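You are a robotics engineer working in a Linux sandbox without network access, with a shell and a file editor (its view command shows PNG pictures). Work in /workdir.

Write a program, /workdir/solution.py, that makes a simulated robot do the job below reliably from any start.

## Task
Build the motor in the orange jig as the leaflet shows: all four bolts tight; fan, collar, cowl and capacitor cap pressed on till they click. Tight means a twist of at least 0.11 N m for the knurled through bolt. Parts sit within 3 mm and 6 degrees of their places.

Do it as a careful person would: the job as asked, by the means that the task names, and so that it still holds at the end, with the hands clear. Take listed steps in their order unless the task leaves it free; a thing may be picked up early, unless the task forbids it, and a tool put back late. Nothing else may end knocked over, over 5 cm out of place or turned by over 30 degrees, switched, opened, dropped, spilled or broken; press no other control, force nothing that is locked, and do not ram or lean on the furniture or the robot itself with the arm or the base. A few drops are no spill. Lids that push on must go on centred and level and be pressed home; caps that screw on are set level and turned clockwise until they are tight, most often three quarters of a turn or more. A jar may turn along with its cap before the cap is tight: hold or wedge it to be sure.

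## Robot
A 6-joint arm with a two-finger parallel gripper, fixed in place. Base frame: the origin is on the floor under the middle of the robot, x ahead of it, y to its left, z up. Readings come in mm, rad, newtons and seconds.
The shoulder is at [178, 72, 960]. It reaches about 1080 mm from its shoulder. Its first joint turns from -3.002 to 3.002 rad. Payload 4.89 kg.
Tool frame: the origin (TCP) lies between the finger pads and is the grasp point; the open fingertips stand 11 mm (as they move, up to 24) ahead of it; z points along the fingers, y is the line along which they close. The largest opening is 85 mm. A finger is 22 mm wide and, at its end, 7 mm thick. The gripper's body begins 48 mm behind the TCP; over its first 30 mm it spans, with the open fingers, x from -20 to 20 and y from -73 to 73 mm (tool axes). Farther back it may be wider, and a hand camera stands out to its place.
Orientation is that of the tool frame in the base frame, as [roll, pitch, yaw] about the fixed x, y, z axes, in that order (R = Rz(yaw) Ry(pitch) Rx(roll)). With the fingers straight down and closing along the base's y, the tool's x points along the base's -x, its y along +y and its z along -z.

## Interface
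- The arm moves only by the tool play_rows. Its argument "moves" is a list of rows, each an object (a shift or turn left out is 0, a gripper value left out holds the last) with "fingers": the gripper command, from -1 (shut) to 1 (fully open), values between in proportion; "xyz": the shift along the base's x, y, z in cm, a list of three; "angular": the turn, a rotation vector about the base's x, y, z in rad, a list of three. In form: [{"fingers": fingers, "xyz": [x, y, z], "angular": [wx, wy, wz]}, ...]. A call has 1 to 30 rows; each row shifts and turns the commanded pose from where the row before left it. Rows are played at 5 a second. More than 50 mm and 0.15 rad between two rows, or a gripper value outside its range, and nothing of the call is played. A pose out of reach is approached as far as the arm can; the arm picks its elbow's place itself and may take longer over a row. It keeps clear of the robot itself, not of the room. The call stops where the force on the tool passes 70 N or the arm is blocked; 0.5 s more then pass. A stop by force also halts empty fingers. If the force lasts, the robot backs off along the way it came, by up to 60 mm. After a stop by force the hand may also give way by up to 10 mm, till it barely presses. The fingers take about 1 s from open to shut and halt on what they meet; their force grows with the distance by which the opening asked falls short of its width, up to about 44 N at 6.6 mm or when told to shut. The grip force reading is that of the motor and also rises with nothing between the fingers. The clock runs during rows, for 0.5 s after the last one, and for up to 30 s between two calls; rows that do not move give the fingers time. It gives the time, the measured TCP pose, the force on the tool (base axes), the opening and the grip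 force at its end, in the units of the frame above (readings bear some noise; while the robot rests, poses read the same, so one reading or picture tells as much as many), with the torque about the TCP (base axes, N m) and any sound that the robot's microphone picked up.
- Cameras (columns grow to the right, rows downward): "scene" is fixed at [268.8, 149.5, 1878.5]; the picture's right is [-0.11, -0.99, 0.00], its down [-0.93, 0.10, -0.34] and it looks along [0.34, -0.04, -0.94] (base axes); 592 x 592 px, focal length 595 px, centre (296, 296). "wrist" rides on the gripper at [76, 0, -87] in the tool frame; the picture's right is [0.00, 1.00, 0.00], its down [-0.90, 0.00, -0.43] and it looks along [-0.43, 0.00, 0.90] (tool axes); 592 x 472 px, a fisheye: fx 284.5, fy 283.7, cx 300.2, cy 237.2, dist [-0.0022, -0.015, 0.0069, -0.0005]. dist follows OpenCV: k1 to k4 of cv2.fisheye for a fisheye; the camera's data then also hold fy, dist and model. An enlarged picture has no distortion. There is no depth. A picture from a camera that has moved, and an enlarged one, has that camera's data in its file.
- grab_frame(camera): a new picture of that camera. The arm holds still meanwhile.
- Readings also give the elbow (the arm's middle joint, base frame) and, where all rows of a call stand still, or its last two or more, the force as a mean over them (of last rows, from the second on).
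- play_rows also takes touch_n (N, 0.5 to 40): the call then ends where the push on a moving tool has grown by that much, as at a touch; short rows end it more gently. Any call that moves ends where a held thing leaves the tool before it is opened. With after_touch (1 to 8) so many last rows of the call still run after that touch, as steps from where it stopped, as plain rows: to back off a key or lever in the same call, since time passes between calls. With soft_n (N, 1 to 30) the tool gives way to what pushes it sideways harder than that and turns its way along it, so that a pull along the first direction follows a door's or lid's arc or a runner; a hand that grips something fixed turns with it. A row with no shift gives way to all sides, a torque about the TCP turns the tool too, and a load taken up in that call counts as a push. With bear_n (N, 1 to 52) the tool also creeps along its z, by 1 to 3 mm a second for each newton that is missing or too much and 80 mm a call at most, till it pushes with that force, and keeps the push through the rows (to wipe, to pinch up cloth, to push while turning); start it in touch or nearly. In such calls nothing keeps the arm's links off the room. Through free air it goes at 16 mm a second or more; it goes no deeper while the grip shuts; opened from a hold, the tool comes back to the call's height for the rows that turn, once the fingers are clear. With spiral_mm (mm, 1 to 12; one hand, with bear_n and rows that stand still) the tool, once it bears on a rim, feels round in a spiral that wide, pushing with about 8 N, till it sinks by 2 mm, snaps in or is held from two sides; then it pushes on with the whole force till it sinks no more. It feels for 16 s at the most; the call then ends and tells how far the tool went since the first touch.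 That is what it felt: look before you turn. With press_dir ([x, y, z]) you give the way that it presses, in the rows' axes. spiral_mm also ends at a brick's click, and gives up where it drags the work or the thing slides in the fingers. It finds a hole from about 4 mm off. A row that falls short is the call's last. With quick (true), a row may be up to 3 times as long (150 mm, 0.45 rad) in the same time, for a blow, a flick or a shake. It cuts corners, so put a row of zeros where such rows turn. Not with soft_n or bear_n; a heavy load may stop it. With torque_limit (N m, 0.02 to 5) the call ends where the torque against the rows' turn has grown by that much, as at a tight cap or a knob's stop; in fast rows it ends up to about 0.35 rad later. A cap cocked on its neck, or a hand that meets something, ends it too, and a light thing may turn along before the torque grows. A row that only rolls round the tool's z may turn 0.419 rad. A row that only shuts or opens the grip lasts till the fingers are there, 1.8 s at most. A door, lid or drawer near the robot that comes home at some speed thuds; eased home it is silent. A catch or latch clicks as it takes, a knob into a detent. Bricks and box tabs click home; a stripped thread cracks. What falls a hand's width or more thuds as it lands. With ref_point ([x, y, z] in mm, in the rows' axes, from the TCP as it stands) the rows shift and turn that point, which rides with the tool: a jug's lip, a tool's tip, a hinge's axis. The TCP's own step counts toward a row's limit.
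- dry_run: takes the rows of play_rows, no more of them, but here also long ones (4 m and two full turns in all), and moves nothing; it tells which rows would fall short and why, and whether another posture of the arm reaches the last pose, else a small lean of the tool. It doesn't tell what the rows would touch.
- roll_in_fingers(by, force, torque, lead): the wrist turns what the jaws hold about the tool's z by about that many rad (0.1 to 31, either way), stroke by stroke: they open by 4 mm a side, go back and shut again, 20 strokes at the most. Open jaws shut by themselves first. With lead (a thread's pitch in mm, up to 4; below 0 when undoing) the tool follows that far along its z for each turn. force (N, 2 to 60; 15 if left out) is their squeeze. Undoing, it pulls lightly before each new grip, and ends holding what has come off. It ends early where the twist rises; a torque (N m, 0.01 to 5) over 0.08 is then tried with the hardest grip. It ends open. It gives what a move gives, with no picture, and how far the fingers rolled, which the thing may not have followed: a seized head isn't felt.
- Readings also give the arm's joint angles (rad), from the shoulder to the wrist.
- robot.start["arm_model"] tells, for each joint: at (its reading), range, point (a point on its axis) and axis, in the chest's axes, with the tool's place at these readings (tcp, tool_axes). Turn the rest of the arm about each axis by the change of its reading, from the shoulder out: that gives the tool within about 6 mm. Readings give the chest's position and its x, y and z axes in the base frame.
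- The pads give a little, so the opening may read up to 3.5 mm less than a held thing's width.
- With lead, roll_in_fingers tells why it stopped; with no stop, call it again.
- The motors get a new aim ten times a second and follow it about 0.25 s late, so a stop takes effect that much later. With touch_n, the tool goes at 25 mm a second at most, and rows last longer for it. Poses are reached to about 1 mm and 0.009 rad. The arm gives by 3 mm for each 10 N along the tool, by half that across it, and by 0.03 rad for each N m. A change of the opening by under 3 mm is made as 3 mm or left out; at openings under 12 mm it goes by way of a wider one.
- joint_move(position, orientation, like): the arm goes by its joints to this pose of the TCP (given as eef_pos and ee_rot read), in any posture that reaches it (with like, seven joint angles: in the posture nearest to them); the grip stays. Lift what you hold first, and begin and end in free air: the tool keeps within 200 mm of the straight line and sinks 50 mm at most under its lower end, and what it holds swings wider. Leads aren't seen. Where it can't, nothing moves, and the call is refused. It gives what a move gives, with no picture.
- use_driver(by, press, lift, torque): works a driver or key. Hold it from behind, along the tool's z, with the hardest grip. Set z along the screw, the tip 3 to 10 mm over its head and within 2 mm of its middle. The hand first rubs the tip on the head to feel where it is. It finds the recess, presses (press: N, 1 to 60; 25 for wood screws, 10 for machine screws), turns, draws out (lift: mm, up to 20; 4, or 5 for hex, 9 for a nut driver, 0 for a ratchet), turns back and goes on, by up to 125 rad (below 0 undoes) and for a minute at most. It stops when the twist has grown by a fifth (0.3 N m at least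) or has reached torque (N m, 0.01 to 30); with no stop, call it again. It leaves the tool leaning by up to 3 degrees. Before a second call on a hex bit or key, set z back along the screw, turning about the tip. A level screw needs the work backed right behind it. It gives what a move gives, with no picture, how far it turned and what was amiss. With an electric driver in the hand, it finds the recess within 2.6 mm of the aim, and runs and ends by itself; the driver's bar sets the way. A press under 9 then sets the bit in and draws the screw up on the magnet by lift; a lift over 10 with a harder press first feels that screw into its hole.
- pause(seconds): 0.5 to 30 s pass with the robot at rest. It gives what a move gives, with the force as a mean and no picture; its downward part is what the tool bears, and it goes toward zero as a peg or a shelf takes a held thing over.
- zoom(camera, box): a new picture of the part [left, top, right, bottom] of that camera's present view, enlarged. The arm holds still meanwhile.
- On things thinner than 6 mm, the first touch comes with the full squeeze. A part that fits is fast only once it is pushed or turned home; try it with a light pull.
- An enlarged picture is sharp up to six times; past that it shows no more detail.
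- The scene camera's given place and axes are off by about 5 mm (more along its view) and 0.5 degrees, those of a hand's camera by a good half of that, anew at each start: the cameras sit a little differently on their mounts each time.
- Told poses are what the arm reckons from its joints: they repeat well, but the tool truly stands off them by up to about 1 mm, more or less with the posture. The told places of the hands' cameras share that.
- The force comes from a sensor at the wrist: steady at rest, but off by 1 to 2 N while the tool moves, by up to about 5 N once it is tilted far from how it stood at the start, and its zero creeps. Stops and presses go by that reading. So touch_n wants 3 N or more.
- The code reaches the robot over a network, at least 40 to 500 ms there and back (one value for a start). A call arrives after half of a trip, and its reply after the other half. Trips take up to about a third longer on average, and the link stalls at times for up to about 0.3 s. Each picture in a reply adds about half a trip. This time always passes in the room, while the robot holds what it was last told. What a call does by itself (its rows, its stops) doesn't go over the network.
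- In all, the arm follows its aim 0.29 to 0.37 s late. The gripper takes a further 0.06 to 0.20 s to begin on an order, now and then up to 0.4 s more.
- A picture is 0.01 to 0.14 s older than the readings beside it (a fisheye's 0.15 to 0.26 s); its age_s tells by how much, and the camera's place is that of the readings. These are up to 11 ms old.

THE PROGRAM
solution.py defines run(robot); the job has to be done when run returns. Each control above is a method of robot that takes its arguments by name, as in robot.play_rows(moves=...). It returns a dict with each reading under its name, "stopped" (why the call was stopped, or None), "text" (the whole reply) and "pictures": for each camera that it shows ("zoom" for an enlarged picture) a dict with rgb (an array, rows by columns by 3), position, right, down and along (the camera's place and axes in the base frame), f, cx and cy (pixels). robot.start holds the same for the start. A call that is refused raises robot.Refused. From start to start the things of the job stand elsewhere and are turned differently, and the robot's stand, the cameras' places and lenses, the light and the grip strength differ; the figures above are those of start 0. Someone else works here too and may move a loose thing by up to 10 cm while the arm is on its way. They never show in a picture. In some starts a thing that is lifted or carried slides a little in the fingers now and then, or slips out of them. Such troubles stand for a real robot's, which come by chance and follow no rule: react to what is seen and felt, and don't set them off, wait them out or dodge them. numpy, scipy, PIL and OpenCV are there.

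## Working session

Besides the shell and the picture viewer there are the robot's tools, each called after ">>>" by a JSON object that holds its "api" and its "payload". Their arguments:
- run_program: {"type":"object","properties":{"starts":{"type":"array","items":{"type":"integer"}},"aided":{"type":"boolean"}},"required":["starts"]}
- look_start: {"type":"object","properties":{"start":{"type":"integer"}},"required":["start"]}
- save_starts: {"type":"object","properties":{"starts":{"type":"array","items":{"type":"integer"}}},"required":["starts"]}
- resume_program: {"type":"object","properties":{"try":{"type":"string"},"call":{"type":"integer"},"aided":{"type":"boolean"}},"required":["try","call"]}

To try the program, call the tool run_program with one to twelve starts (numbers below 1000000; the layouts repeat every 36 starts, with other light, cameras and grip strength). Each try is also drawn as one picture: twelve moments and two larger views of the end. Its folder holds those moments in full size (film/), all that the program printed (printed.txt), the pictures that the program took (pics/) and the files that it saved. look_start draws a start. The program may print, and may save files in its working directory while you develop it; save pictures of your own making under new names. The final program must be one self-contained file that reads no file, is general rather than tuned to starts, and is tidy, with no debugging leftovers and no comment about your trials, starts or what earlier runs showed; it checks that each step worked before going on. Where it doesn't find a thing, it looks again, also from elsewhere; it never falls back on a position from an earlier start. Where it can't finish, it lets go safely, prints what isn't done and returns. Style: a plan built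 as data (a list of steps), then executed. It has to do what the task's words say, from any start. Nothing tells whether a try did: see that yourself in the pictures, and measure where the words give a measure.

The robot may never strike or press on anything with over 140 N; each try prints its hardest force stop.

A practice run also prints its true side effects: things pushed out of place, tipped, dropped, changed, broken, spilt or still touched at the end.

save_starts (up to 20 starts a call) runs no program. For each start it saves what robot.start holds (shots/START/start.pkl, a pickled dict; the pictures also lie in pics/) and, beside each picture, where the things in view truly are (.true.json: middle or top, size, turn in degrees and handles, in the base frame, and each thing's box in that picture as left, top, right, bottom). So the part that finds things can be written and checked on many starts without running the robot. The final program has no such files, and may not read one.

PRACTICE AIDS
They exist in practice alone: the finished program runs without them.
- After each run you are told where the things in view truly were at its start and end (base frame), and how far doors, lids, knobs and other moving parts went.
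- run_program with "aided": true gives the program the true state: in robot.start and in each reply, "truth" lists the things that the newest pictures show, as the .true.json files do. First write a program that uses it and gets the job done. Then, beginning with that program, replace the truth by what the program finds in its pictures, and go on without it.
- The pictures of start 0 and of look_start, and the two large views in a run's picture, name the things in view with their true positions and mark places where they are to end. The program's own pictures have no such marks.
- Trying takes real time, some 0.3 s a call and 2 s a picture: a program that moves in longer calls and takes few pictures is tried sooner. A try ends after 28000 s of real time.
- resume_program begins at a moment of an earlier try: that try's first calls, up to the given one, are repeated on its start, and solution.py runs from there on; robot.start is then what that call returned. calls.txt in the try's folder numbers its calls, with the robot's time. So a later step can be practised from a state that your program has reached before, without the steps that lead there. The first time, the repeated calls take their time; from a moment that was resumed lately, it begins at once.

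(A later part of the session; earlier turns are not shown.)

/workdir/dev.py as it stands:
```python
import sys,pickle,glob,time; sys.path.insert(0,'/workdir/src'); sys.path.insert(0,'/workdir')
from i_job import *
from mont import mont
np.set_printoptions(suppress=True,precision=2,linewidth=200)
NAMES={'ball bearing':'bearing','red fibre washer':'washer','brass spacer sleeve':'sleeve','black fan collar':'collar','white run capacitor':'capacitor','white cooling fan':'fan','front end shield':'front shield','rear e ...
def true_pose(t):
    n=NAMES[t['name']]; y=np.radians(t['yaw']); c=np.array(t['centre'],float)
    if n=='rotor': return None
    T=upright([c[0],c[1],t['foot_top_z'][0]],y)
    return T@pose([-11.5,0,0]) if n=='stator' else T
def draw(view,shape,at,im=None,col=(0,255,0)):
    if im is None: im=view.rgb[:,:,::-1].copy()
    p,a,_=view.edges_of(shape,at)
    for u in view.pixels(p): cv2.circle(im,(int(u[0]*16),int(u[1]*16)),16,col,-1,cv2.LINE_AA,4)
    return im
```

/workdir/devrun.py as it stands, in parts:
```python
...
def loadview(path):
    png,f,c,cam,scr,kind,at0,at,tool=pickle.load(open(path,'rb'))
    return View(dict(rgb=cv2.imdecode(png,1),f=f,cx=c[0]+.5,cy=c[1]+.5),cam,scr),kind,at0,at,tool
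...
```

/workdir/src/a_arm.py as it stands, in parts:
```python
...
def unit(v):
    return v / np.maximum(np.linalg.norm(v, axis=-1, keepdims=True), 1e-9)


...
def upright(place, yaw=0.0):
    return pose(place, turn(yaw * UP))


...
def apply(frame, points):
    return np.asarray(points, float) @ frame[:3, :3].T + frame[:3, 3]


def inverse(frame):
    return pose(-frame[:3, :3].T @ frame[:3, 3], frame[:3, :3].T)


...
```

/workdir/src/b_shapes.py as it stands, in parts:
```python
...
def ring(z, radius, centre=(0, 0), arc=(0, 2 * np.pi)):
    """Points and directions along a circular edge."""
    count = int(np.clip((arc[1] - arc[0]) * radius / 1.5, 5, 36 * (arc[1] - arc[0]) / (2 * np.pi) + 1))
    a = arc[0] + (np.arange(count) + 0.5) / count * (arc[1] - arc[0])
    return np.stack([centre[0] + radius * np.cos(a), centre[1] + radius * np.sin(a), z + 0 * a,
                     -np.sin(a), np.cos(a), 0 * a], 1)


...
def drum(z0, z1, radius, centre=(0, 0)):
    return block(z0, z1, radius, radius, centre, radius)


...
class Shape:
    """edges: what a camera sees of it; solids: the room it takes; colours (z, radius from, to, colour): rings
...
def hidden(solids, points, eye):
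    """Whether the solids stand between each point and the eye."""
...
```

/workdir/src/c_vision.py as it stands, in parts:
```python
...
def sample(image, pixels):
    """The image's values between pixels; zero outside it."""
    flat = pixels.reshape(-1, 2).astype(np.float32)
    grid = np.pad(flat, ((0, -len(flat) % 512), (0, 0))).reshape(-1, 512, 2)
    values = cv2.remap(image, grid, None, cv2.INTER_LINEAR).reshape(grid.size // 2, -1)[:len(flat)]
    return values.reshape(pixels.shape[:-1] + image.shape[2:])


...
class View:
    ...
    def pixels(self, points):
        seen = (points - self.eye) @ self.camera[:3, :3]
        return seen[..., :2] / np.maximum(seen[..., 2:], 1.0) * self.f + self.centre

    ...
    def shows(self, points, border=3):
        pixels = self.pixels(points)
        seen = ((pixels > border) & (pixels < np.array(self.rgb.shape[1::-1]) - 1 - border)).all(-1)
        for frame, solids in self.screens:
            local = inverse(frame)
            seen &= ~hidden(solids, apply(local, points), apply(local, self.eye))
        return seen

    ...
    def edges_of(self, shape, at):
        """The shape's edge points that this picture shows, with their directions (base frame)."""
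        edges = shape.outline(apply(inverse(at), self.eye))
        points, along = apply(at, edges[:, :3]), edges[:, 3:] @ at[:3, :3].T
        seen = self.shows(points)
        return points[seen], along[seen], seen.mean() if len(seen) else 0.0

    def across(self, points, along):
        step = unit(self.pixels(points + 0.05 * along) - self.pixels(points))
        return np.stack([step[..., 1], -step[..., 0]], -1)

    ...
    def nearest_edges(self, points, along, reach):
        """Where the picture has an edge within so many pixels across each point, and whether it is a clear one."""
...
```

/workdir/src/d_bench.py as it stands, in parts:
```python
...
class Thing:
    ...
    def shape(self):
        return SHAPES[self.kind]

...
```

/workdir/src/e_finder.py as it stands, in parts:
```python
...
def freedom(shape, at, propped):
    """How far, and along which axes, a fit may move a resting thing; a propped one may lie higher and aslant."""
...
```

View /tmp/m.png

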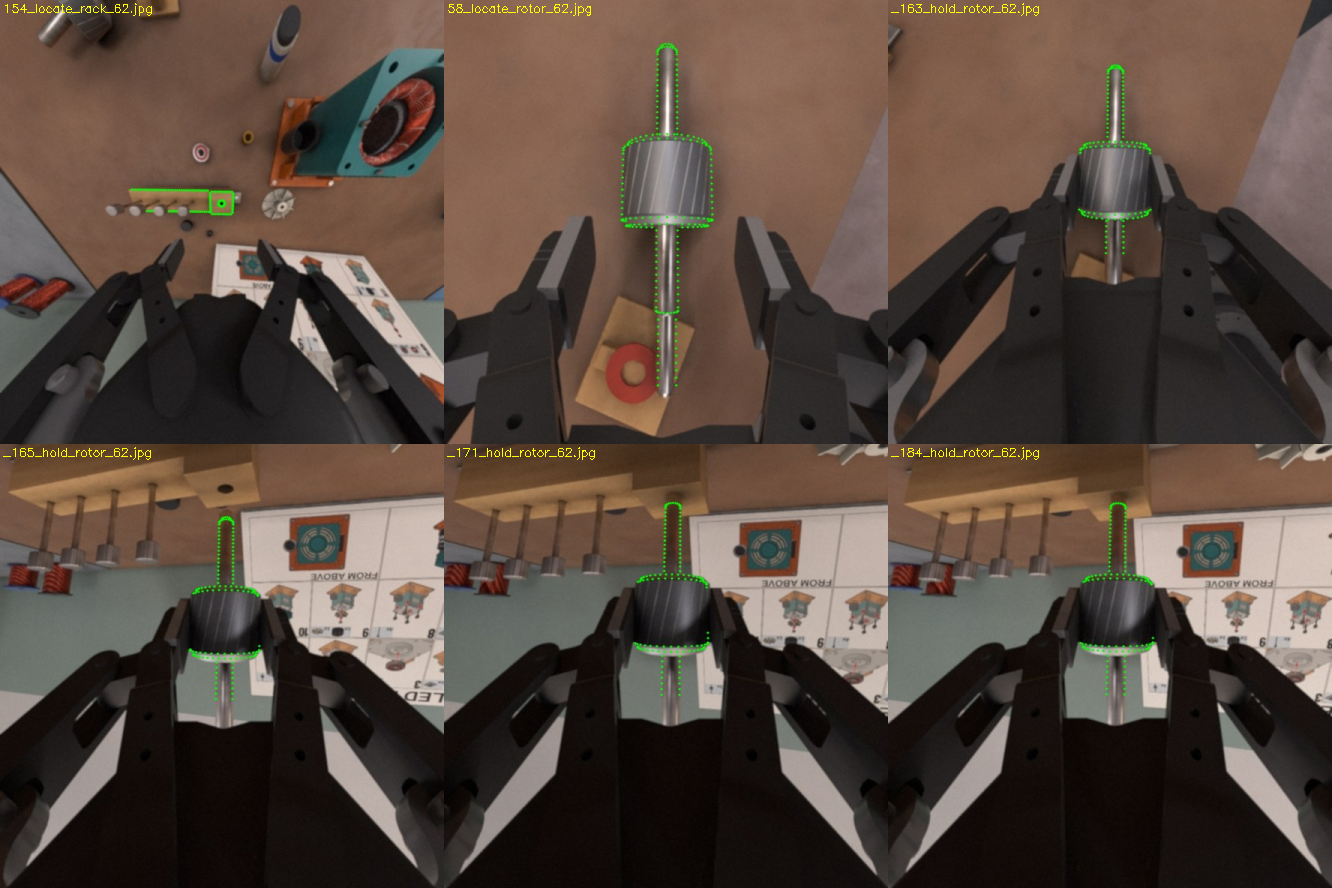

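```bash
cd /workdir/runs/026_start3 && awk '/^== rotor at/,/^== sleeve/' log.txt | grep -E "lowered|hold rotor|locate|grasp|!!|askew" | cut -c1-130 | awk 'NR<12 || NR>26'; echo; awk '/^== bolt 1/,/^== bolt 2/' log.txt | grep -E "lowered|hold bolt|locate|grasp|!!|askew" | cut -c1-130;  awk '/^== front shield/,/^== rotor upr/' log.txt | grep -E "lowered|hold [a-z]|locate|grasp|!!|askew" | cut -c1-130; awk '/^== sleeve/,/^== bolt 1/' log.txt | grep -E "lowered|hold [a-z]|locate|grasp|!!|askew" | cut -c1-130
```

```text
   grasp rotor 0 0 7.8
   #349 locate rotor: moved [ 2.49  1.68 -0.05] [0. 0. 0.] share 0.53 at [708.3 437.    4. ]
   #351 locate rotor: moved [-0.05 -0.16  0.03] [-0.  0. -0.] share 0.48 at [708.2 436.8   4. ]
   #355 hold rotor: moved [ 0.13  0.04 -5.82] [-1.   1.7 -0. ] share 0.45 at [708.2 437.   59.9]
   #357 hold rotor: moved [-0.12 -0.13 -0.01] [ 0.  0. -0.] share 0.54 at [530.2 489.2  77.2]
   lowered 25.72 [ 0.6  1.1 -3.4]
   #361 hold rotor: moved [-0.31 -0.2  -0.09] [-0. -0.  0.] share 0.58 at [532.4 488.9  32.6]
   lowered 25.5 [ 0.7  0.5 -2.5]
   #365 hold rotor: moved [ 0.09 -0.11  0.02] [-0.1 -0.   0. ] share 0.62 at [531.5 489.4  32.5]
   lowered 42.86 [ 0.   0.3 -2.6]
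   #370 hold rotor: moved [ 0.01 -0.01 -0.01] [-0. -0.  0.] share 0.53 at [534.1 489.8  49.8]
   #404 hold rotor: moved [ 0.25 -0.25 -0.01] [-0.1 -0.   0. ] share 0.48 at [534.7 487.5  50.6]
   lowered 43.67 [ 0.2  0.  -2.6]
   #408 hold rotor: moved [ 0.02 -0.09 -0.03] [-0.1 -0.   0. ] share 0.54 at [529.9 490.2  50.6]
!! rotor: the rotor does not go in
   #413 hold rotor: moved [1.06 2.05 4.47] [ 1.8 -1.8  0. ] share 0.47 at [709.4 437.7 100.2]
   lowered 3.33 [ 0.3  0.2 -2. ]
   #420 locate rotor: moved [ 0.35  1.29 -6.56] [-0.1  0.9 -0. ] share 0.59 at [708.6 438.1  -2.5]
   grasp rotor 0 0 7.8
   #422 locate rotor: moved [ 0.37 -0.42  0.01] [-0.  0.  0.] share 0.57 at [708.9 437.7  -2.5]
   #424 locate rotor: moved [0.1  0.18 0.05] [-0.  0. -0.] share 0.49 at [709.  437.9  -2.5]
!! rotor: a part slipped out of the fingers
   #432 locate rotor: moved [ 0.47 -0.21 -4.12] [-0.5  0.1  0. ] share 0.67 at [709.5 437.7  -6.6]
   grasp rotor 0 0 7.8
   #434 locate rotor: moved [0.19 0.1  0.04] [-0. -0.  0.] share 0.58 at [709.7 437.8  -6.5]
   #436 locate rotor: moved [ 0.5  -0.    0.05] [-0. -0.  0.] share 0.51 at [710.2 437.8  -6.5]
   #440 hold rotor: moved [-3.18 -2.24  3.29] [-1.3  1.8  0.1] share 0.49 at [707.1 435.7  58.6]
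   #442 hold rotor: moved [-0.04 -0.09 -0.01] [ 0. -0. -0.] share 0.58 at [531.1 488.8  76.9]
   lowered 24.87 [ 1.   0.7 -3.1]
   #445 hold rotor: moved [-0.33 -0.04  0.02] [ 0.  0. -0.] share 0.61 at [531.6 488.   31.9]
   lowered 23.58 [ 0.2  1.1 -5.1]
   #449 hold rotor: moved [-0.06 -0.09  0.07] [-0. -0.  0.] share 0.62 at [532.  488.6  30.7]
   lowered -1.26 [ 2.5 -0.4 -3.1]
   #458 locate rotor: moved [-4.51 -2.82  3.76] [-0.7  0.9  0. ] share 0.42 at [526.6 485.5  10.8]
   askew [-4.51 -2.82  3.76] 0.02
!! rotor: the rotor does not sit right
   grasp rotor 0 0 7.8
   #461 locate rotor: moved [ 0.87  0.25 -0.03] [ 0.  0. -0.] share 0.37 at [527.5 485.7  10.7]
   #463 locate rotor: moved [-0.57 -0.19 -0.04] [-0. -0.  0.] share 0.44 at [526.9 485.5  10.7]
   #467 hold rotor: moved [ 3.28  1.66 -8.56] [-0.7  1.2 -0. ] share 0.42 at [530. 487.  72.]
   #469 hold rotor: moved [-0.03 -0.04  0.01] [ 0.  0. -0.] share 0.55 at [530.5 488.9  76.7]
   lowered -1.04 [ 0.4 -0.4 -4. ]
   #475 locate rotor: moved [0.06 0.27 0.5 ] [ 0.  -0.1  0. ] share 0.51 at [531.2 488.5   7.5]

   grasp bolt 0 0 14.8
   #538 locate bolt: moved [ 0.69  0.02 -0.  ] [-0. -0. -0.] share 0.77 at [747.5 398.9   4.2]
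   #540 locate bolt: moved [-0.38 -0.17 -0.17] [ 0. -0.  0.] share 0.62 at [747.2 398.8   4. ]
   #544 hold bolt: moved [ 2.67 -0.68 -1.92] [-0.2 -0.8 -0. ] share 0.70 at [749.7 398.2  52. ]
   #546 hold bolt: moved [-0.09  0.14 -0.02] [0.1 0.  0. ] share 0.68 at [578.1 488.3 132.4]
   lowered 74.96 [0.4 0.2 0.9]
   #549 hold bolt: moved [0.08 0.02 0.01] [-0. -0. -0.] share 0.70 at [577.4 488.3 115.8]
   lowered 74.99 [0.2 0.2 0.7]
   #553 hold bolt: moved [ 0.03 -0.06 -0.  ] [-0. -0. -0.] share 0.74 at [577.5 488.9 115.8]
   lowered 75.08 [0.2 0.  0.1]
   #560 hold bolt: moved [ 0.06 -0.01  0.  ] [-0. -0. -0.] share 0.70 at [579.  488.3 115.9]
   lowered 75.28 [0.1 0.3 0.8]
   #565 hold bolt: moved [-0.06  0.14  0.02] [0.1 0.1 0. ] share 0.66 at [575.2 487.7 116.1]
   lowered 75.1 [0.2 0.3 0.7]
   #569 hold bolt: moved [-0.02  0.06  0.01] [0. 0. 0.] share 0.62 at [576.4 489.4 115.9]
   lowered 74.91 [-0.1  0.5  0.6]
   #574 hold bolt: moved [-0.03  0.04  0.  ] [0. 0. 0.] share 0.61 at [577.6 486.1 115.7]
   lowered -1.88 [-0.2  0.2  0.7]
   #580 locate bolt: moved [1.43 0.54 0.1 ] [ 0.1 -0.4 -0. ] share 0.64 at [578.7 488.6  40.9]
   grasp front shield 0 0 40
   #105 locate front shield: moved [-0.05 -1.07 -0.1 ] [ 0.   0.  -0.1] share 0.68 at [308.6 516.5   0. ]
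   #107 locate front shield: moved [ 0.13  0.35 -0.12] [-0.  0. -0.] share 0.77 at [308.7 516.9  -0.1]
   #111 hold front shield: moved [-0.07 -0.14  0.02] [ 0.  0. -0.] share 0.85 at [308.6 516.5  13.8]
   #113 hold front shield: moved [-0.03 -0.02 -0.  ] [0. 0. 0.] share 0.83 at [531.2 488.2  55.3]
   lowered -0.06 [-1.5 -1.   5.7]
   #118 locate front shield: moved [0.25 0.21 0.06] [-0.   0.1 -0.2] share 0.79 at [531.1 488.3  34.1]
   grasp bearing 0 0 30
   #120 locate bearing: moved [0.19 0.69 0.12] [ 0. -0. -0.] share 0.86 at [442.2 392.6   0.1]
   #122 locate bearing: moved [ 0.13 -0.24 -0.36] [-0.  0.  0.] share 0.79 at [442.3 392.4  -0.2]
   #127 hold bearing: moved [-0.15  0.17 -0.12] [ 0.  0. -0.] share 0.71 at [442.1 392.5  14.3]
   #129 hold bearing: moved [ 0.02  0.01 -0.07] [ 0.  0. -0.] share 0.70 at [530.9 488.6  65.5]
   lowered 2.2 [0.1 0.  1. ]
   #135 locate bearing: moved [-0.16 -0.05 -0.23] [-0.1  0.2  0. ] share 0.92 at [530.9 488.2  46.8]
   grasp stator 0 0 84
   #137 locate stator: moved [ 0.23 -0.3  -0.03] [-0. -0.  0.] share 0.66 at [441.8 596.1  -0. ]
   #139 locate stator: moved [ 0.05 -0.   -0.29] [-0.  -0.   0.1] share 0.74 at [441.9 596.1  -0.3]
   #143 hold stator: moved [-0.03 -0.5   0.07] [ 0.  -0.  -0.1] share 0.79 at [441.5 596.1  13.4]
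   #145 hold stator: moved [ 0.04 -0.03 -0.03] [ 0.  -0.  -0.1] share 0.82 at [531.5 488.3  64.3]
   lowered -0.18 [ 0.1 -0.2 -8. ]
   #152 locate stator: moved [-0.15  0.37 -0.48] [ 0.1  0.1 -0. ] share 0.78 at [530.9 488.6  41.5]
   grasp sleeve 0 0 16
   #477 locate sleeve: moved [0.29 0.62 0.02] [ 0.  0. -0.] share 0.94 at [606.3 394.9   0. ]
   #479 locate sleeve: moved [ 0.22 -0.1  -0.21] [0. 0. 0.] share 0.91 at [606.6 394.8  -0.2]
   #483 hold sleeve: moved [ 0.19 -0.04  0.06] [-0.  -0.1  0. ] share 0.97 at [606.6 394.8  14.3]
   #485 hold sleeve: moved [ 0.02 -0.02 -0.05] [-0.  0.  0.] share 0.94 at [530.9 488.8 178.7]
   lowered -0.37 [-0.9 -0.9  3.3]
   #490 locate sleeve: moved [ 0.82  0.39 -0.64] [ 0.5 -1.1 -0. ] share 0.98 at [531.8 488.9  94.4]
   grasp bearing 0 0 30
   #492 locate bearing: moved [ 0.39  0.22 -0.16] [-0.  0.  0.] share 0.87 at [678.5 352.4  -0.1]
   #494 locate bearing: moved [-0.   -0.02 -0.54] [-0.   0.1  0. ] share 0.74 at [678.5 352.3  -0.7]
   #498 hold bearing: moved [ 0.25 -0.35  0.06] [-0. -0. -0.] share 0.67 at [679.  352.   13.4]
   #500 hold bearing: moved [0.   0.01 0.02] [-0. -0. -0.] share 0.64 at [530.7 488.7 179.2]
   lowered -0.59 [-0.1  0.1  0.7]
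   #505 locate bearing: moved [-0.09  0.28 -0.54] [-0.1  0.1 -0. ] share 0.82 at [530.9 488.8 113.5]
   grasp washer 0 0 24
   #507 locate washer: moved [-0.29 -0.18 -0.23] [-0.  0.  0.] share 0.81 at [591.9 203.7  13.8]
   #509 locate washer: moved [ 0.34 -0.27 -0.12] [0. 0. 0.] share 0.68 at [592.3 203.4  13.6]
   #513 hold washer: moved [0.04 0.18 0.05] [ 0. -0. -0.] share 0.66 at [591.7 203.7  27.7]
   #515 hold washer: moved [ 0.01 -0.03 -0.01] [ 0.1  0.  -0. ] share 0.62 at [530.8 488.7 179. ]
   lowered 1.97 [ 0.1 -0.3  1.5]
   #520 locate washer: moved [-0.22 -0.39 -0.34] [-0.2 -0.2 -0. ] share 0.67 at [530.8 488.1 122.7]
   grasp rear shield 0 0 40
   #522 locate rear shield: moved [ 0.02  0.37 -0.1 ] [-0. -0.  0.] share 0.69 at [267.4 648.8   0.1]
   #524 locate rear shield: moved [-0.16  0.2  -0.11] [-0.  0.  0.] share 0.58 at [267.2 649.   -0. ]
   #529 hold rear shield: moved [0.26 0.09 0.05] [ 0.  0. -0.] share 0.66 at [267.2 648.9  13.8]
   #531 hold rear shield: moved [ 0.04  0.   -0.03] [-0. -0. -0.] share 0.76 at [531.1 489.5 179. ]
   lowered 0.11 [-0.5 -0.1 -0.2]
   #536 locate rear shield: moved [-0.48 -0.33 -0.11] [-0.1  0.3 -0.2] share 0.69 at [530.5 488.2 109.9]
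```

```bash
cd /workdir && cat > /tmp/v.py <<'E'
import sys; sys.path.insert(0,'/workdir')
from devrun import *
fs=sys.argv[2:]; ims=[]
for f in fs:
    v,kind,at0,at,tool=loadview(f)
    im=v.rgb[:,:,::-1].copy()
    if sys.argv[1]=='1': draw(v,SHAPES[kind],at,im)
    cv2.putText(im,f.split('/')[-1],(5,15),0,.5,(0,255,255)); ims.append(cv2.resize(im,(592,592)))
while len(ims)%3: ims.append(ims[0]*0)
cv2.imwrite('/tmp/m.png',np.vstack([np.hstack(ims[i:i+3]) for i in range(0,len(ims),3)]))
E
cd runs/026_start3 && python3 /tmp/v.py 0 v/540_locate.pkl v/544_hold.pkl v/546_hold.pkl v/553_hold.pkl v/355_hold.pkl v/357_hold.pkl
```

```text
(no output)
```

View /tmp/m.png

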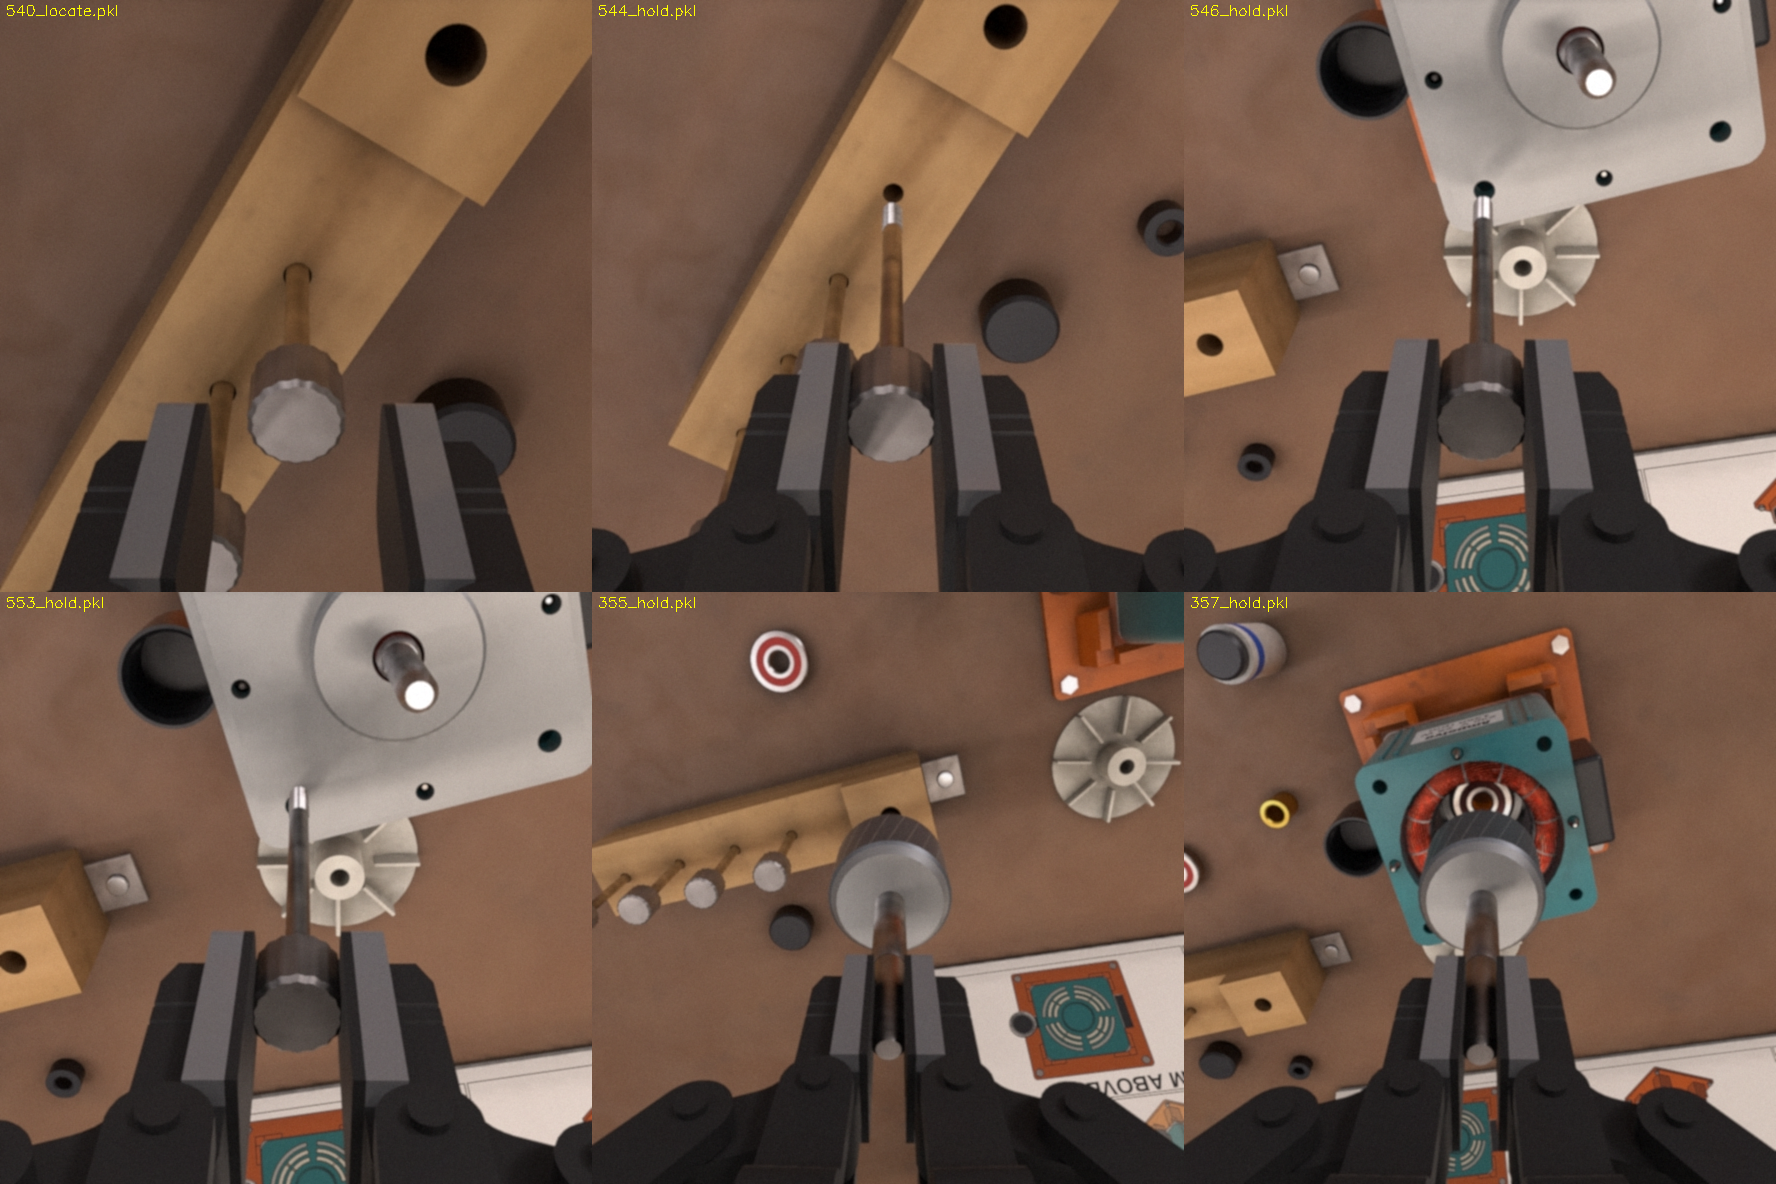

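```bash
cd /workdir && python3 - <<'E'
import json,glob
f=sorted(glob.glob('shots/3/pics/*.true.json'))[0]
t=json.load(open(f))
t=t if isinstance(t,list) else t
for x in (t if isinstance(t,list) else t.get('things',t))[:16]:
    if 'bolt' in str(x) or 'rotor' in str(x): print(x)
E
cat > /tmp/v2.py <<'E'
import sys; sys.path.insert(0,'/workdir')
from devrun import *
ims=[]
for f in sys.argv[1:]:
    v,kind,at0,at,tool=loadview(f); sh=SHAPES[kind]
    at=at0
    p,a,_=v.edges_of(sh,at); u=v.pixels(p); c=(u.min(0)+u.max(0))/2; h=(u.max(0)-u.min(0)).max()/2+20
    k=440/h; M=np.array([[k,0,150-k*c[0]+60],[0,k,440-k*c[1]]])
    im=cv2.warpAffine(v.rgb[:,:,::-1],M,(420,880),flags=cv2.INTER_CUBIC)
    for q in u@M[:,:2].T+M[:,2]: cv2.circle(im,(int(q[0]*16),int(q[1]*16)),16,(0,255,0),-1,cv2.LINE_AA,4)
    ims.append(im)
cv2.imwrite('/tmp/m.png',np.hstack(ims))
E
cd runs/026_start3 && python3 /tmp/v2.py v/544_hold.pkl v/355_hold.pkl v/163_hold.pkl v/165_hold.pkl
```

```text
{'name': 'motor rotor', 'centre': [655.0, 168.0, 760.0], 'size': [41.0, 41.0, 157.0], 'yaw': -109.0, 'tilt': 90, 'foot_top_z': [737.0, 784.0], 'box': [350, 371, 437, 395]}
{'name': 'knurled through bolt', 'centre': [747.0, 399.0, 790.0], 'size': [15.0, 15.0, 93.0], 'yaw': -45.0, 'tilt': 0, 'foot_top_z': [744.0, 837.0], 'box': [383, 237, 393, 254]}
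{'name': 'knurled through bolt', 'centre': [769.0, 376.0, 790.0], 'size': [15.0, 15.0, 93.0], 'yaw': -45.0, 'tilt': 0, 'foot_top_z': [744.0, 837.0], 'box': [399, 243, 410, 260]}
{'name': 'knurled through bolt', 'centre': [792.0, 354.0, 790.0], 'size': [15.0, 15.0, 93.0], 'yaw': -45.0, 'tilt': 0, 'foot_top_z': [744.0, 837.0], 'box': [415, 249, 427, 265]}
{'name': 'knurled through bolt', 'centre': [815.0, 331.0, 790.0], 'size': [15.0, 15.0, 93.0], 'yaw': -45.0, 'tilt': 0, 'foot_top_z': [744.0, 837.0], 'box': [431, 255, 444, 271]}
```

View /tmp/m.png

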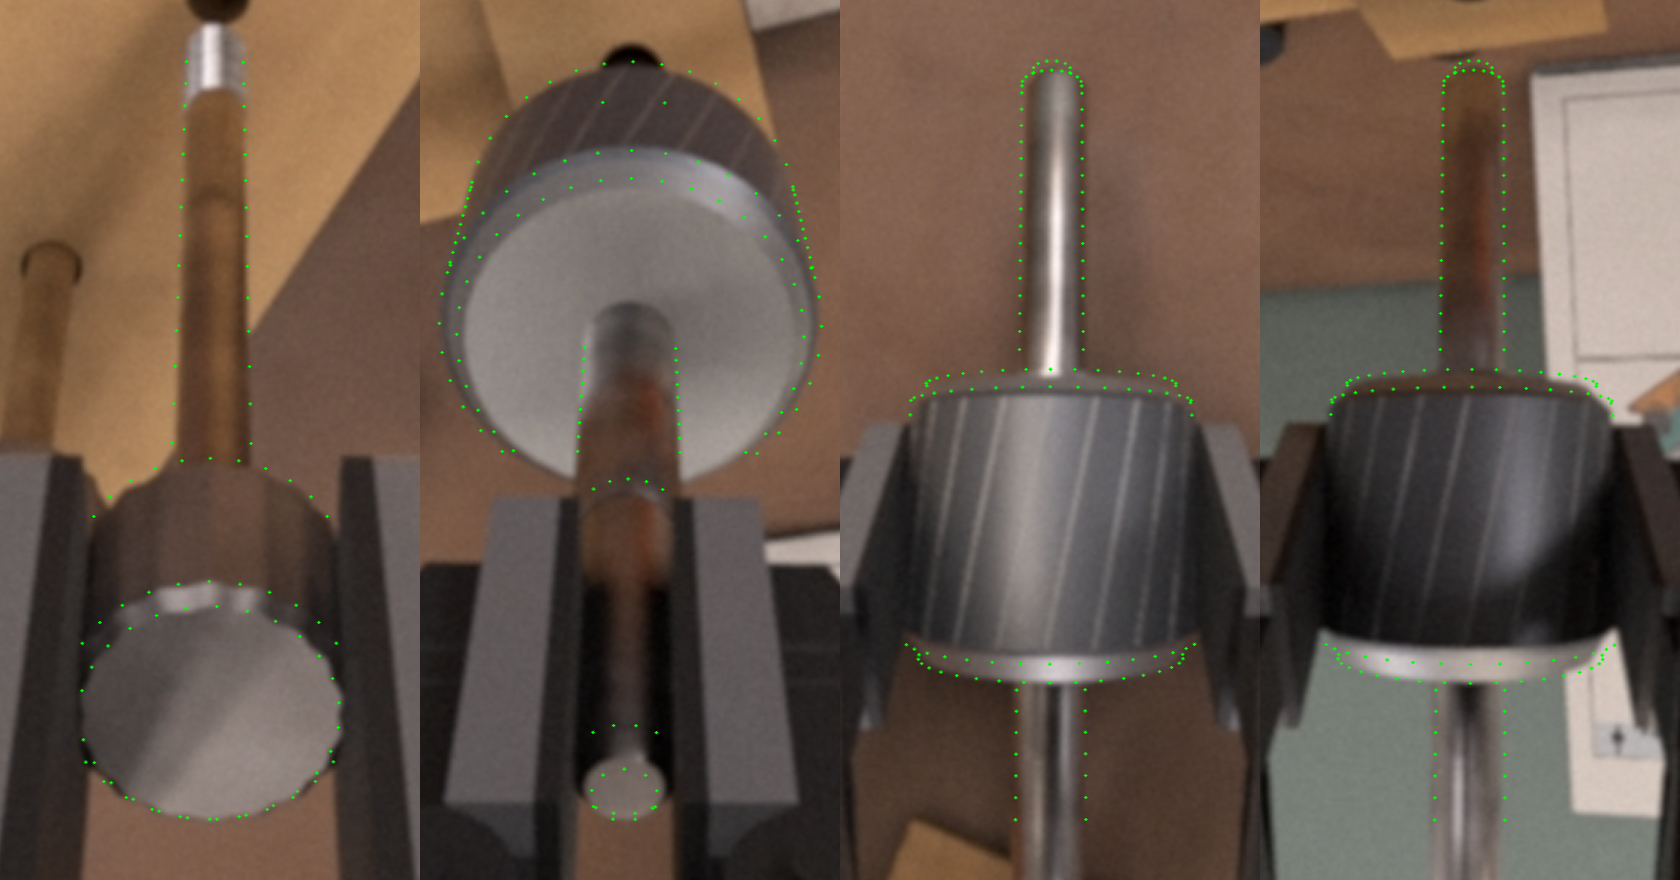

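```bash
cd /workdir && cat > rz.py <<'E'
"""heat map of ring edges (z,r) over views with known poses"""
from devrun import *
def heat(items,zs,rs,occl=None,arc=None):
    H=np.zeros((len(zs),len(rs))); N=H*0+1e-6
    for v,at in items:
        g=cv2.GaussianBlur(v.tones,(0,0),0.9)
        gx,gy=cv2.Sobel(g,5,1,0)/8,cv2.Sobel(g,5,0,1)/8
        T=np.dstack([(gx*gx).sum(2),(gy*gy).sum(2),(gx*gy).sum(2)])
        eye=apply(inverse(at),v.eye); b=np.arctan2(eye[1],eye[0])
        a=b+(np.linspace(*arc,25) if arc else np.linspace(-np.pi,np.pi,48,endpoint=False))
        Z,R,A=np.meshgrid(zs,rs,a,indexing='ij')
        P=np.stack([R*np.cos(A),R*np.sin(A),Z],-1).reshape(-1,3); D=np.stack([-np.sin(A),np.cos(A),0*A],-1).reshape(-1,3)
        ok=np.ones(len(P),bool) if occl is None else ~hidden(occl,P,eye)
        Pw=apply(at,P); ok&=v.shows(Pw)
        n=v.across(Pw,D@at[:3,:3].T); t=sample(T,v.pixels(Pw))
        e=np.sqrt(np.maximum(t[:,0]*n[:,0]**2+t[:,1]*n[:,1]**2+2*t[:,2]*n[:,0]*n[:,1],0))
        e=np.minimum(e,0.03)
        H+=(e*ok).reshape(Z.shape).sum(2); N+=ok.reshape(Z.shape).sum(2)
    return H/np.maximum(N,8*len(items))
def show(H,zs,rs,k=4,title=''):
    im=cv2.applyColorMap(np.clip(H/H.max()*255,0,255).astype(np.uint8),cv2.COLORMAP_INFERNO)
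    im=cv2.resize(im,None,fx=k,fy=k,interpolation=cv2.INTER_NEAREST)
    im=cv2.copyMakeBorder(im,20,20,40,10,0)
    for i,z in enumerate(zs):
        if abs(z-round(z))<1e-6: cv2.putText(im,'%g'%round(z),(2,20+i*k+k),0,.38,(255,255,255))
    for i,r in enumerate(rs):
        if abs(r-round(r))<1e-6: cv2.putText(im,'%g'%round(r),(36+i*k,im.shape[0]-5),0,.38,(255,255,255))
    cv2.putText(im,title,(40,14),0,.45,(0,255,255)); return im
def tile(ims,out='/tmp/m.png',cols=4):
    h=max(i.shape[0] for i in ims); w=max(i.shape[1] for i in ims)
    ims=[cv2.copyMakeBorder(i,0,h-i.shape[0],0,w-i.shape[1],0) for i in ims]
    while len(ims)%cols: ims.append(ims[0]*0)
    cv2.imwrite(out,np.vstack([np.hstack(ims[i:i+cols]) for i in range(0,len(ims),cols)]))
E
cat > /tmp/t.py <<'E'
import sys; sys.path.insert(0,'/workdir')
from rz import *
R='runs/026_start3/v/'
def L(n,which=3):
    f=glob.glob(R+'%03d_*.pkl'%n)[0]; x=loadview(f); return x[0],x[which]
side=[L(n) for n in (156,158,163,249,251,256,334,336)]
rack=upright([708.5,437.1,L(351)[1][2,3]])
top=[(L(n)[0],rack) for n in (347,349,351,420,422,424,432,434,436)]
z0=rack[2,3]-4
top+=[(L(n)[0],upright([531,488.4,z0+7])) for n in (458,461,463,475)]
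ims=[]
for zs,rs in ((np.arange(46,57,.2),np.arange(14,23,.2)),(np.arange(82,93,.2),np.arange(14,23,.2)),(np.arange(152,163,.2),np.arange(0,7,.2)),(np.arange(118,129,.2),np.arange(0,7,.2)),(np.arange(-3,8,.2),np.arange(0,7,.2)),(np.arange(82,93,.2),np.arange(2,10,.2))):
    a=heat(side,zs,rs,arc=(-1.3,1.3)); b=heat(top,zs,rs,arc=(-1.8,1.8) if zs[0]<60 or zs[0]==118 or rs[0]==2 else None)
    ims+=[show(a,zs,rs,5,'side'),show(b,zs,rs,5,'top')]
tile(ims,cols=6)
E
python3 /tmp/t.py
```

```text
/workdir/rz.py:21: RuntimeWarning: invalid value encountered in divide
  im=cv2.applyColorMap(np.clip(H/H.max()*255,0,255).astype(np.uint8),cv2.COLORMAP_INFERNO)
/workdir/rz.py:21: RuntimeWarning: invalid value encountered in cast
  im=cv2.applyColorMap(np.clip(H/H.max()*255,0,255).astype(np.uint8),cv2.COLORMAP_INFERNO)
```

View /tmp/m.png

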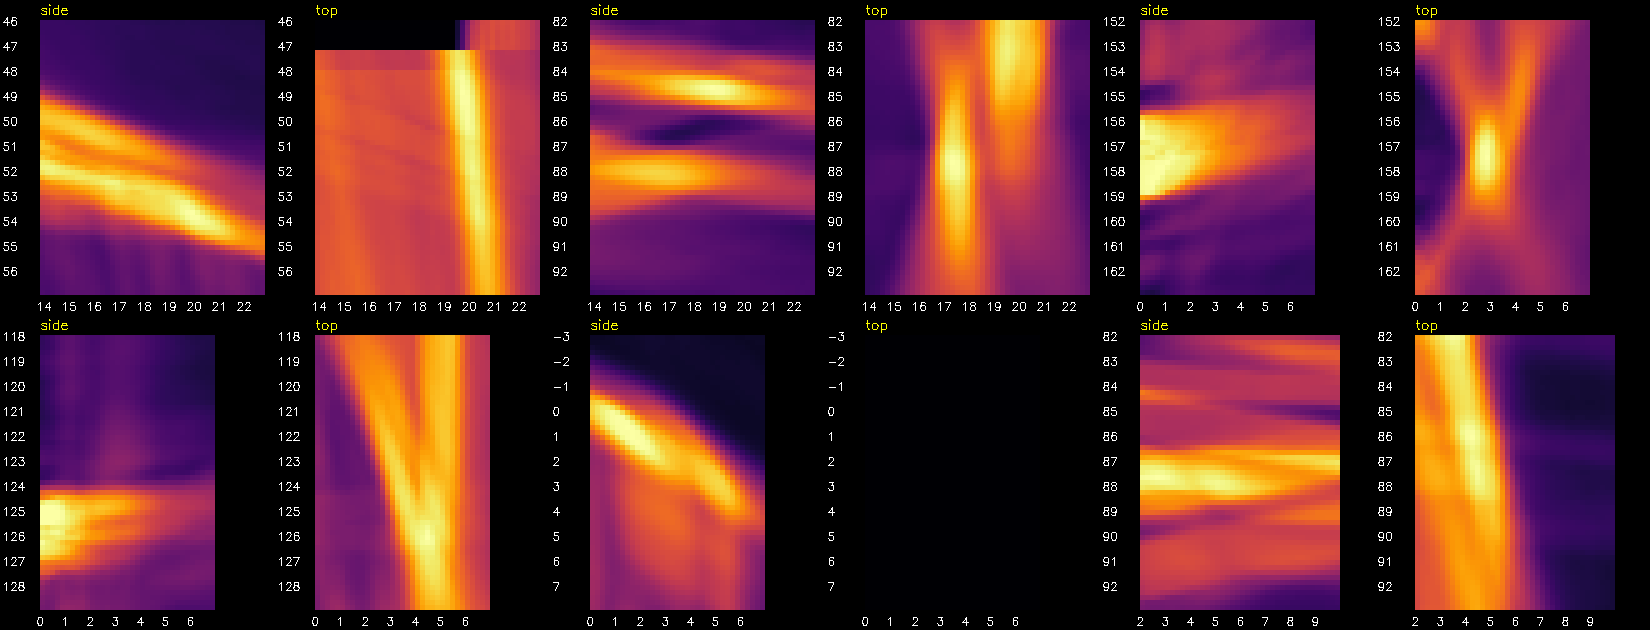

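```bash
cd /workdir && cat > refine.py <<'E'
from rz import *
def make(rings,flanks,solids): return Shape([ring(z,r) for z,r in rings],solids,[],flanks)
def refine(items,rings,flanks,solids,iters=4,fixz=()):
    """items: [view, at, spread, axes]"""
    rings=[list(x) for x in rings]; flanks=[list(x) for x in flanks]; poses=[it[1] for it in items]
    for it in range(iters):
        sh=make(rings,flanks,solids(rings)); shares=[]
        for k,(v,at,spread,axes) in enumerate(items):
            poses[k],s=fit([v],sh,at,spread,axes); shares.append(s)
        print('share',np.round(shares,2),round(np.mean(shares),3))
        rep=[]
        for j in range(len(rings)+len(flanks)):
            isr=j<len(rings)
            one=make([rings[j]],[],solids(rings)) if isr else make([(-500,1)],[flanks[j-len(rings)]],solids(rings))
            J=[];M=[];tot=0
            for (v,*_),at in zip(items,poses):
                p,a,_=v.edges_of(one,at); loc=apply(inverse(at),p); k=loc[:,2]>-100; p,a,loc=p[k],a[k],loc[k]
                if len(p)<2: continue
                u,n,c=v.nearest_edges(p,a,3); tot+=len(p)
                rad=unit(loc*[1,1,0])@at[:3,:3].T; u0=v.pixels(p)
                J.append(np.c_[((v.pixels(p+at[:3,2]*.1)-u0)*n).sum(1),((v.pixels(p+rad*.1)-u0)*n).sum(1)][c]*10); M.append(((u-u0)*n).sum(1)[c])
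            if not J: rep.append('-'); continue
            J=np.vstack(J);M=np.concatenate(M); d=np.zeros(2)
            for _ in range(6):
                w=1/(1+((M-J@d)/.7)**2); d=np.linalg.solve(J.T@(w[:,None]*J)+np.diag([60 if isr else 1e9,30]),J.T@(w*M))
            good=(np.abs(M-J@d)<.8).sum()/tot
            if isr: rings[j][0]+=d[0]*(j not in fixz); rings[j][1]+=d[1]; rep.append('(%.1f,%.2f) %.2f/%d'%(*rings[j],good,tot))
            else: flanks[j-len(rings)][0]+=d[1]; rep.append('fl %.2f %.2f/%d'%(flanks[j-len(rings)][0],good,tot))
    print(' | '.join(rep)); return poses
E
cat > /tmp/t.py <<'E'
import sys; sys.path.insert(0,'/workdir')
from refine import *
R='runs/026_start3/v/'
def L(n): return loadview(glob.glob(R+'%03d_*.pkl'%n)[0])
items=[]
for n in (156,158,249,251,334,336):
    v,_,a0,a,t=L(n); items.append([v,a,*freedom(SHAPES['rotor'],a,False)])
for n in (163,165,256,258,340,355):
    v,_,a0,a,t=L(n); items.append([v,a0,(0.5,1,0.5,.003,.003,.001),t[:3,:3]])
z0=L(351)[3][2,3]
for n in (347,349,351,420,422,424,432,434,436): items.append([L(n)[0],upright([708.5,437.1,z0]),(1,1,.2,.005,.005,1e-4),np.eye(3)])
for n in (458,461,463,475): items.append([L(n)[0],upright([531,488.4,z0+3]),(1,1,.3,.005,.005,1e-4),np.eye(3)])
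rings=[(1.2,3.6),(2.6,4.9),(51.2,17.5),(53.8,20),(84.8,20),(88,17.5),(88,4.9),(125.5,4.7),(156.3,3.9),(157.5,2.9)]
fl=[(4.8,4,48),(20,55,84),(4.8,90,123),(3.85,128,154)]
sol=lambda r:[drum(r[1][0],r[7][0],4.8),drum(r[3][0],r[4][0],r[4][1]),drum(r[2][0],r[5][0],r[5][1]),drum(3,r[8][0],3.85),drum(r[0][0],r[9][0],2.9)]
P=refine(items,rings,fl,sol,6)
for it,p in zip(items,P): print((p-it[1])[:3,3].round(1),end=' ')
print()
# bolts
items=[]
for n in (544,):
    pass
import re
log=open('runs/026_start3/log.txt').read()
holds=[int(x) for x in re.findall(r'#(\d+) hold bolt',log)]; locs=[int(x) for x in re.findall(r'#(\d+) locate bolt',log)]
print(holds,locs)
first=[h for h in holds if any(0<h-l<7 for l in locs)]
print(first)
E
python3 /tmp/t.py; grep -E "locate bolt|grasp bolt" runs/026_start3/log.txt | cut -c1-120
```

```text
share [0.62 0.56 0.53 0.61 0.63 0.57 0.64 0.57 0.68 0.56 0.69 0.57 0.62 0.58 0.58 0.53 0.58 0.6  0.56 0.55 0.58 0.47 0.42 0.5  0.44] 0.569
share [0.65 0.58 0.57 0.7  0.66 0.61 0.66 0.63 0.73 0.6  0.7  0.67 0.66 0.69 0.68 0.67 0.67 0.69 0.7  0.66 0.71 0.51 0.47 0.53 0.5 ] 0.635
share [0.63 0.63 0.58 0.69 0.65 0.64 0.66 0.61 0.71 0.59 0.72 0.69 0.67 0.74 0.73 0.72 0.76 0.79 0.75 0.72 0.77 0.52 0.48 0.52 0.51] 0.659
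share [0.62 0.58 0.57 0.67 0.65 0.6  0.68 0.63 0.74 0.57 0.7  0.7  0.68 0.77 0.75 0.78 0.8  0.79 0.78 0.76 0.78 0.53 0.47 0.5  0.5 ] 0.663
share [0.63 0.59 0.56 0.69 0.64 0.63 0.65 0.63 0.72 0.6  0.73 0.7  0.67 0.78 0.78 0.79 0.81 0.83 0.81 0.79 0.81 0.56 0.53 0.58 0.55] 0.683
share [0.65 0.6  0.58 0.65 0.67 0.61 0.65 0.63 0.72 0.61 0.73 0.73 0.7  0.79 0.79 0.8  0.81 0.83 0.81 0.8  0.82 0.57 0.53 0.59 0.55] 0.689
(1.2,3.73) 0.68/87 | (2.7,4.70) 0.74/121 | (50.9,17.24) 0.76/205 | (54.0,20.29) 0.78/343 | (84.9,20.42) 0.62/543 | (88.0,17.43) 0.86/625 | (87.7,4.63) 0.63/163 | (125.7,4.61) 0.44/242 | (155.6,3.98) 0.57/240 | (157.7,2.65) 0.78/164 | fl 4.74 0.86/336 | fl 20.22 0.60/182 | fl 4.68 0.61/542 | fl 3.86 0.67/380
[ 0.1 -0.   0. ] [0. 0. 0.] [ 0. -0.  0.] [ 0.1 -0.   0. ] [ 0.1 -0.1  0. ] [ 0.1 -0.   0. ] [-0.4 -0.5 -0.2] [ 0.4 -0.1  0.1] [-0.2 -0.6 -0.1] [ 0.4 -0.   0. ] [-0.2 -0.5 -0.2] [ 0.5  0.  -0.3] [-0.6 -0.9 -0.1] [-0.2 -0.2  0. ] [-0.5 -0.4  0. ] [-0.4 -0.1  0. ] [-0.2 -0.5  0. ] [-0.5 -0.4 -0. ] [ 0.1 -0.1  0. ] [-0.1  0.2  0. ] [-0.1  0.  -0. ] [ 0.1  0.5 -0.1] [-0.1 -0.   0. ] [-0.3 -0.2  0. ] [-0.1  0.2 -0. ] 
[544, 546, 549, 553, 560, 565, 569, 574, 590, 592, 598, 602, 606, 612, 619, 626, 630, 634, 638, 642, 646, 650, 655, 659, 663, 667, 673, 680, 686, 702, 704, 707, 712, 718, 722, 726, 730, 744, 746, 749, 753, 757, 761, 765, 770, 785, 787, 790, 795, 801, 805, 809, 813, 818, 822, 826, 832, 836, 840, 845, 848, 852, 868] [538, 540, 580, 582, 584, 694, 696, 698, 736, 738, 740, 776, 778, 780, 860, 862, 864, 889, 891, 905, 924, 944, 958, 960]
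[544, 546, 590, 702, 704, 744, 746, 785, 868]
   grasp bolt 0 0 14.8
   #538 locate bolt: moved [ 0.69  0.02 -0.  ] [-0. -0. -0.] share 0.77 at [747.5 398.9   4.2]
   #540 locate bolt: moved [-0.38 -0.17 -0.17] [ 0. -0.  0.] share 0.62 at [747.2 398.8   4. ]
   #580 locate bolt: moved [1.43 0.54 0.1 ] [ 0.1 -0.4 -0. ] share 0.64 at [578.7 488.6  40.9]
   grasp bolt 0 0 14.8
   #582 locate bolt: moved [ 0.41 -0.05 -0.04] [-0. -0.  0.] share 0.73 at [769.9 376.3   4.2]
   #584 locate bolt: moved [-0.26 -0.25 -0.13] [-0. -0. -0.] share 0.63 at [769.7 376.    4.1]
   #694 locate bolt: moved [ 0.44  1.78 -0.35] [-0.5  0.4 -0. ] share 0.74 at [770.1 377.8   3.7]
   grasp bolt 0 0 14.8
   #696 locate bolt: moved [ 0.31 -0.29 -0.  ] [-0.1 -0.   0. ] share 0.63 at [770.4 377.5   3.7]
   #698 locate bolt: moved [-0.39  0.19 -0.13] [-0. -0.  0.] share 0.57 at [770.  377.7   3.6]
   #736 locate bolt: moved [ 0.39  1.79 -0.41] [ 0.9  0.1 -0. ] share 0.72 at [531.2 536.7  40.4]
   grasp bolt 0 0 14.8
   #738 locate bolt: moved [ 0.41 -0.18 -0.03] [-0. -0. -0.] share 0.75 at [792.6 353.6   4.2]
   #740 locate bolt: moved [ 0.1  -0.06 -0.15] [ 0. -0.  0.] share 0.69 at [792.7 353.5   4.1]
   #776 locate bolt: moved [0.87 1.49 0.03] [ 0.6 -0.3 -0. ] share 0.80 at [484.8 490.   40.8]
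   grasp bolt 0 0 14.8
   #778 locate bolt: moved [ 0.47 -0.22 -0.08] [-0. -0.  0.] share 0.70 at [815.4 331.    4.2]
   #780 locate bolt: moved [ 0.25  0.12 -0.09] [ 0. -0.  0.] share 0.69 at [815.6 331.1   4.1]
   #860 locate bolt: moved [ 1.    0.41 -0.18] [ 0.5 -0.6  0. ] share 0.85 at [816.6 331.5   3.9]
   grasp bolt 0 0 14.8
   #862 locate bolt: moved [-0.19 -0.02 -0.03] [-0. -0. -0.] share 0.73 at [816.4 331.5   3.9]
   #864 locate bolt: moved [ 0.31 -0.13 -0.03] [-0. -0. -0.] share 0.72 at [816.7 331.4   3.8]
   grasp bolt -0.95 0.0 14.8
   #889 locate bolt: moved [-0.13 -0.22 -0.  ] [ 0.   0.  -0.1] share 0.49 at [691.1 335.    2.4]
   #891 locate bolt: moved [ 3.73 -0.94  0.  ] [-0.  -0.  -0.1] share 0.19 at [694.8 334.1   2.4]
   grasp bolt -0.95 0.0 14.8
   #905 locate bolt: moved [-10.73  -0.15  -0.  ] [0.  0.  0.2] share 0.28 at [681.2 335.5   6.9]
   grasp bolt -0.95 0.0 14.8
   #924 locate bolt: moved [-0.29  0.77 -0.  ] [0.  0.  0.2] share 0.42 at [691.1 337.    2.4]
   grasp bolt 0.95 0.0 14.8
   #944 locate bolt: moved [-1.17 -2.13 -0.  ] [ 0.   0.  -0.4] share 0.46 at [689.  331.4  -5.5]
   grasp bolt -0.95 0.0 14.8
   #958 locate bolt: moved [-0.24 -0.22 -0.  ] [0.  0.  0.2] share 0.58 at [691.1 335.2   2.4]
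   #960 locate bolt: moved [ 4.35 -1.12  0.  ] [-0.  -0.  -0.1] share 0.22 at [695.4 334.1   2.4]
```

```bash
cd /workdir && cat > /tmp/t.py <<'E'
import sys; sys.path.insert(0,'/workdir')
from refine import *
R='runs/026_start3/v/'
def L(n): return loadview(glob.glob(R+'%03d_*.pkl'%n)[0])
ims=[]
for n in (544,590,702,744,785,889,891,960):
    v,_,a0,a,t=L(n); im=v.rgb[:,:,::-1].copy()
    sh=Shape([ring(z,2.4) for z in (0,12)]+[SHAPES['bolt'].edges],SHAPES['bolt'].solids,[],SHAPES['bolt'].flanks)
    if n<800:
        c=v.pixels(apply(a0,[0,0,8])); k=5
    else: c=v.pixels(apply(a0,[0,0,46])); k=1.5
    M=np.array([[k,0,220-k*c[0]],[0,k,300-k*c[1]]]); im=cv2.warpAffine(im,M,(440,600),flags=cv2.INTER_CUBIC)
    for q in v.pixels(v.edges_of(sh,a0)[0])@M[:,:2].T+M[:,2]: cv2.circle(im,(int(q[0]*16),int(q[1]*16)),20,(0,255,0),-1,cv2.LINE_AA,4)
    ims.append(im)
tile(ims)
E
python3 /tmp/t.py
```

```text
(no output)
```

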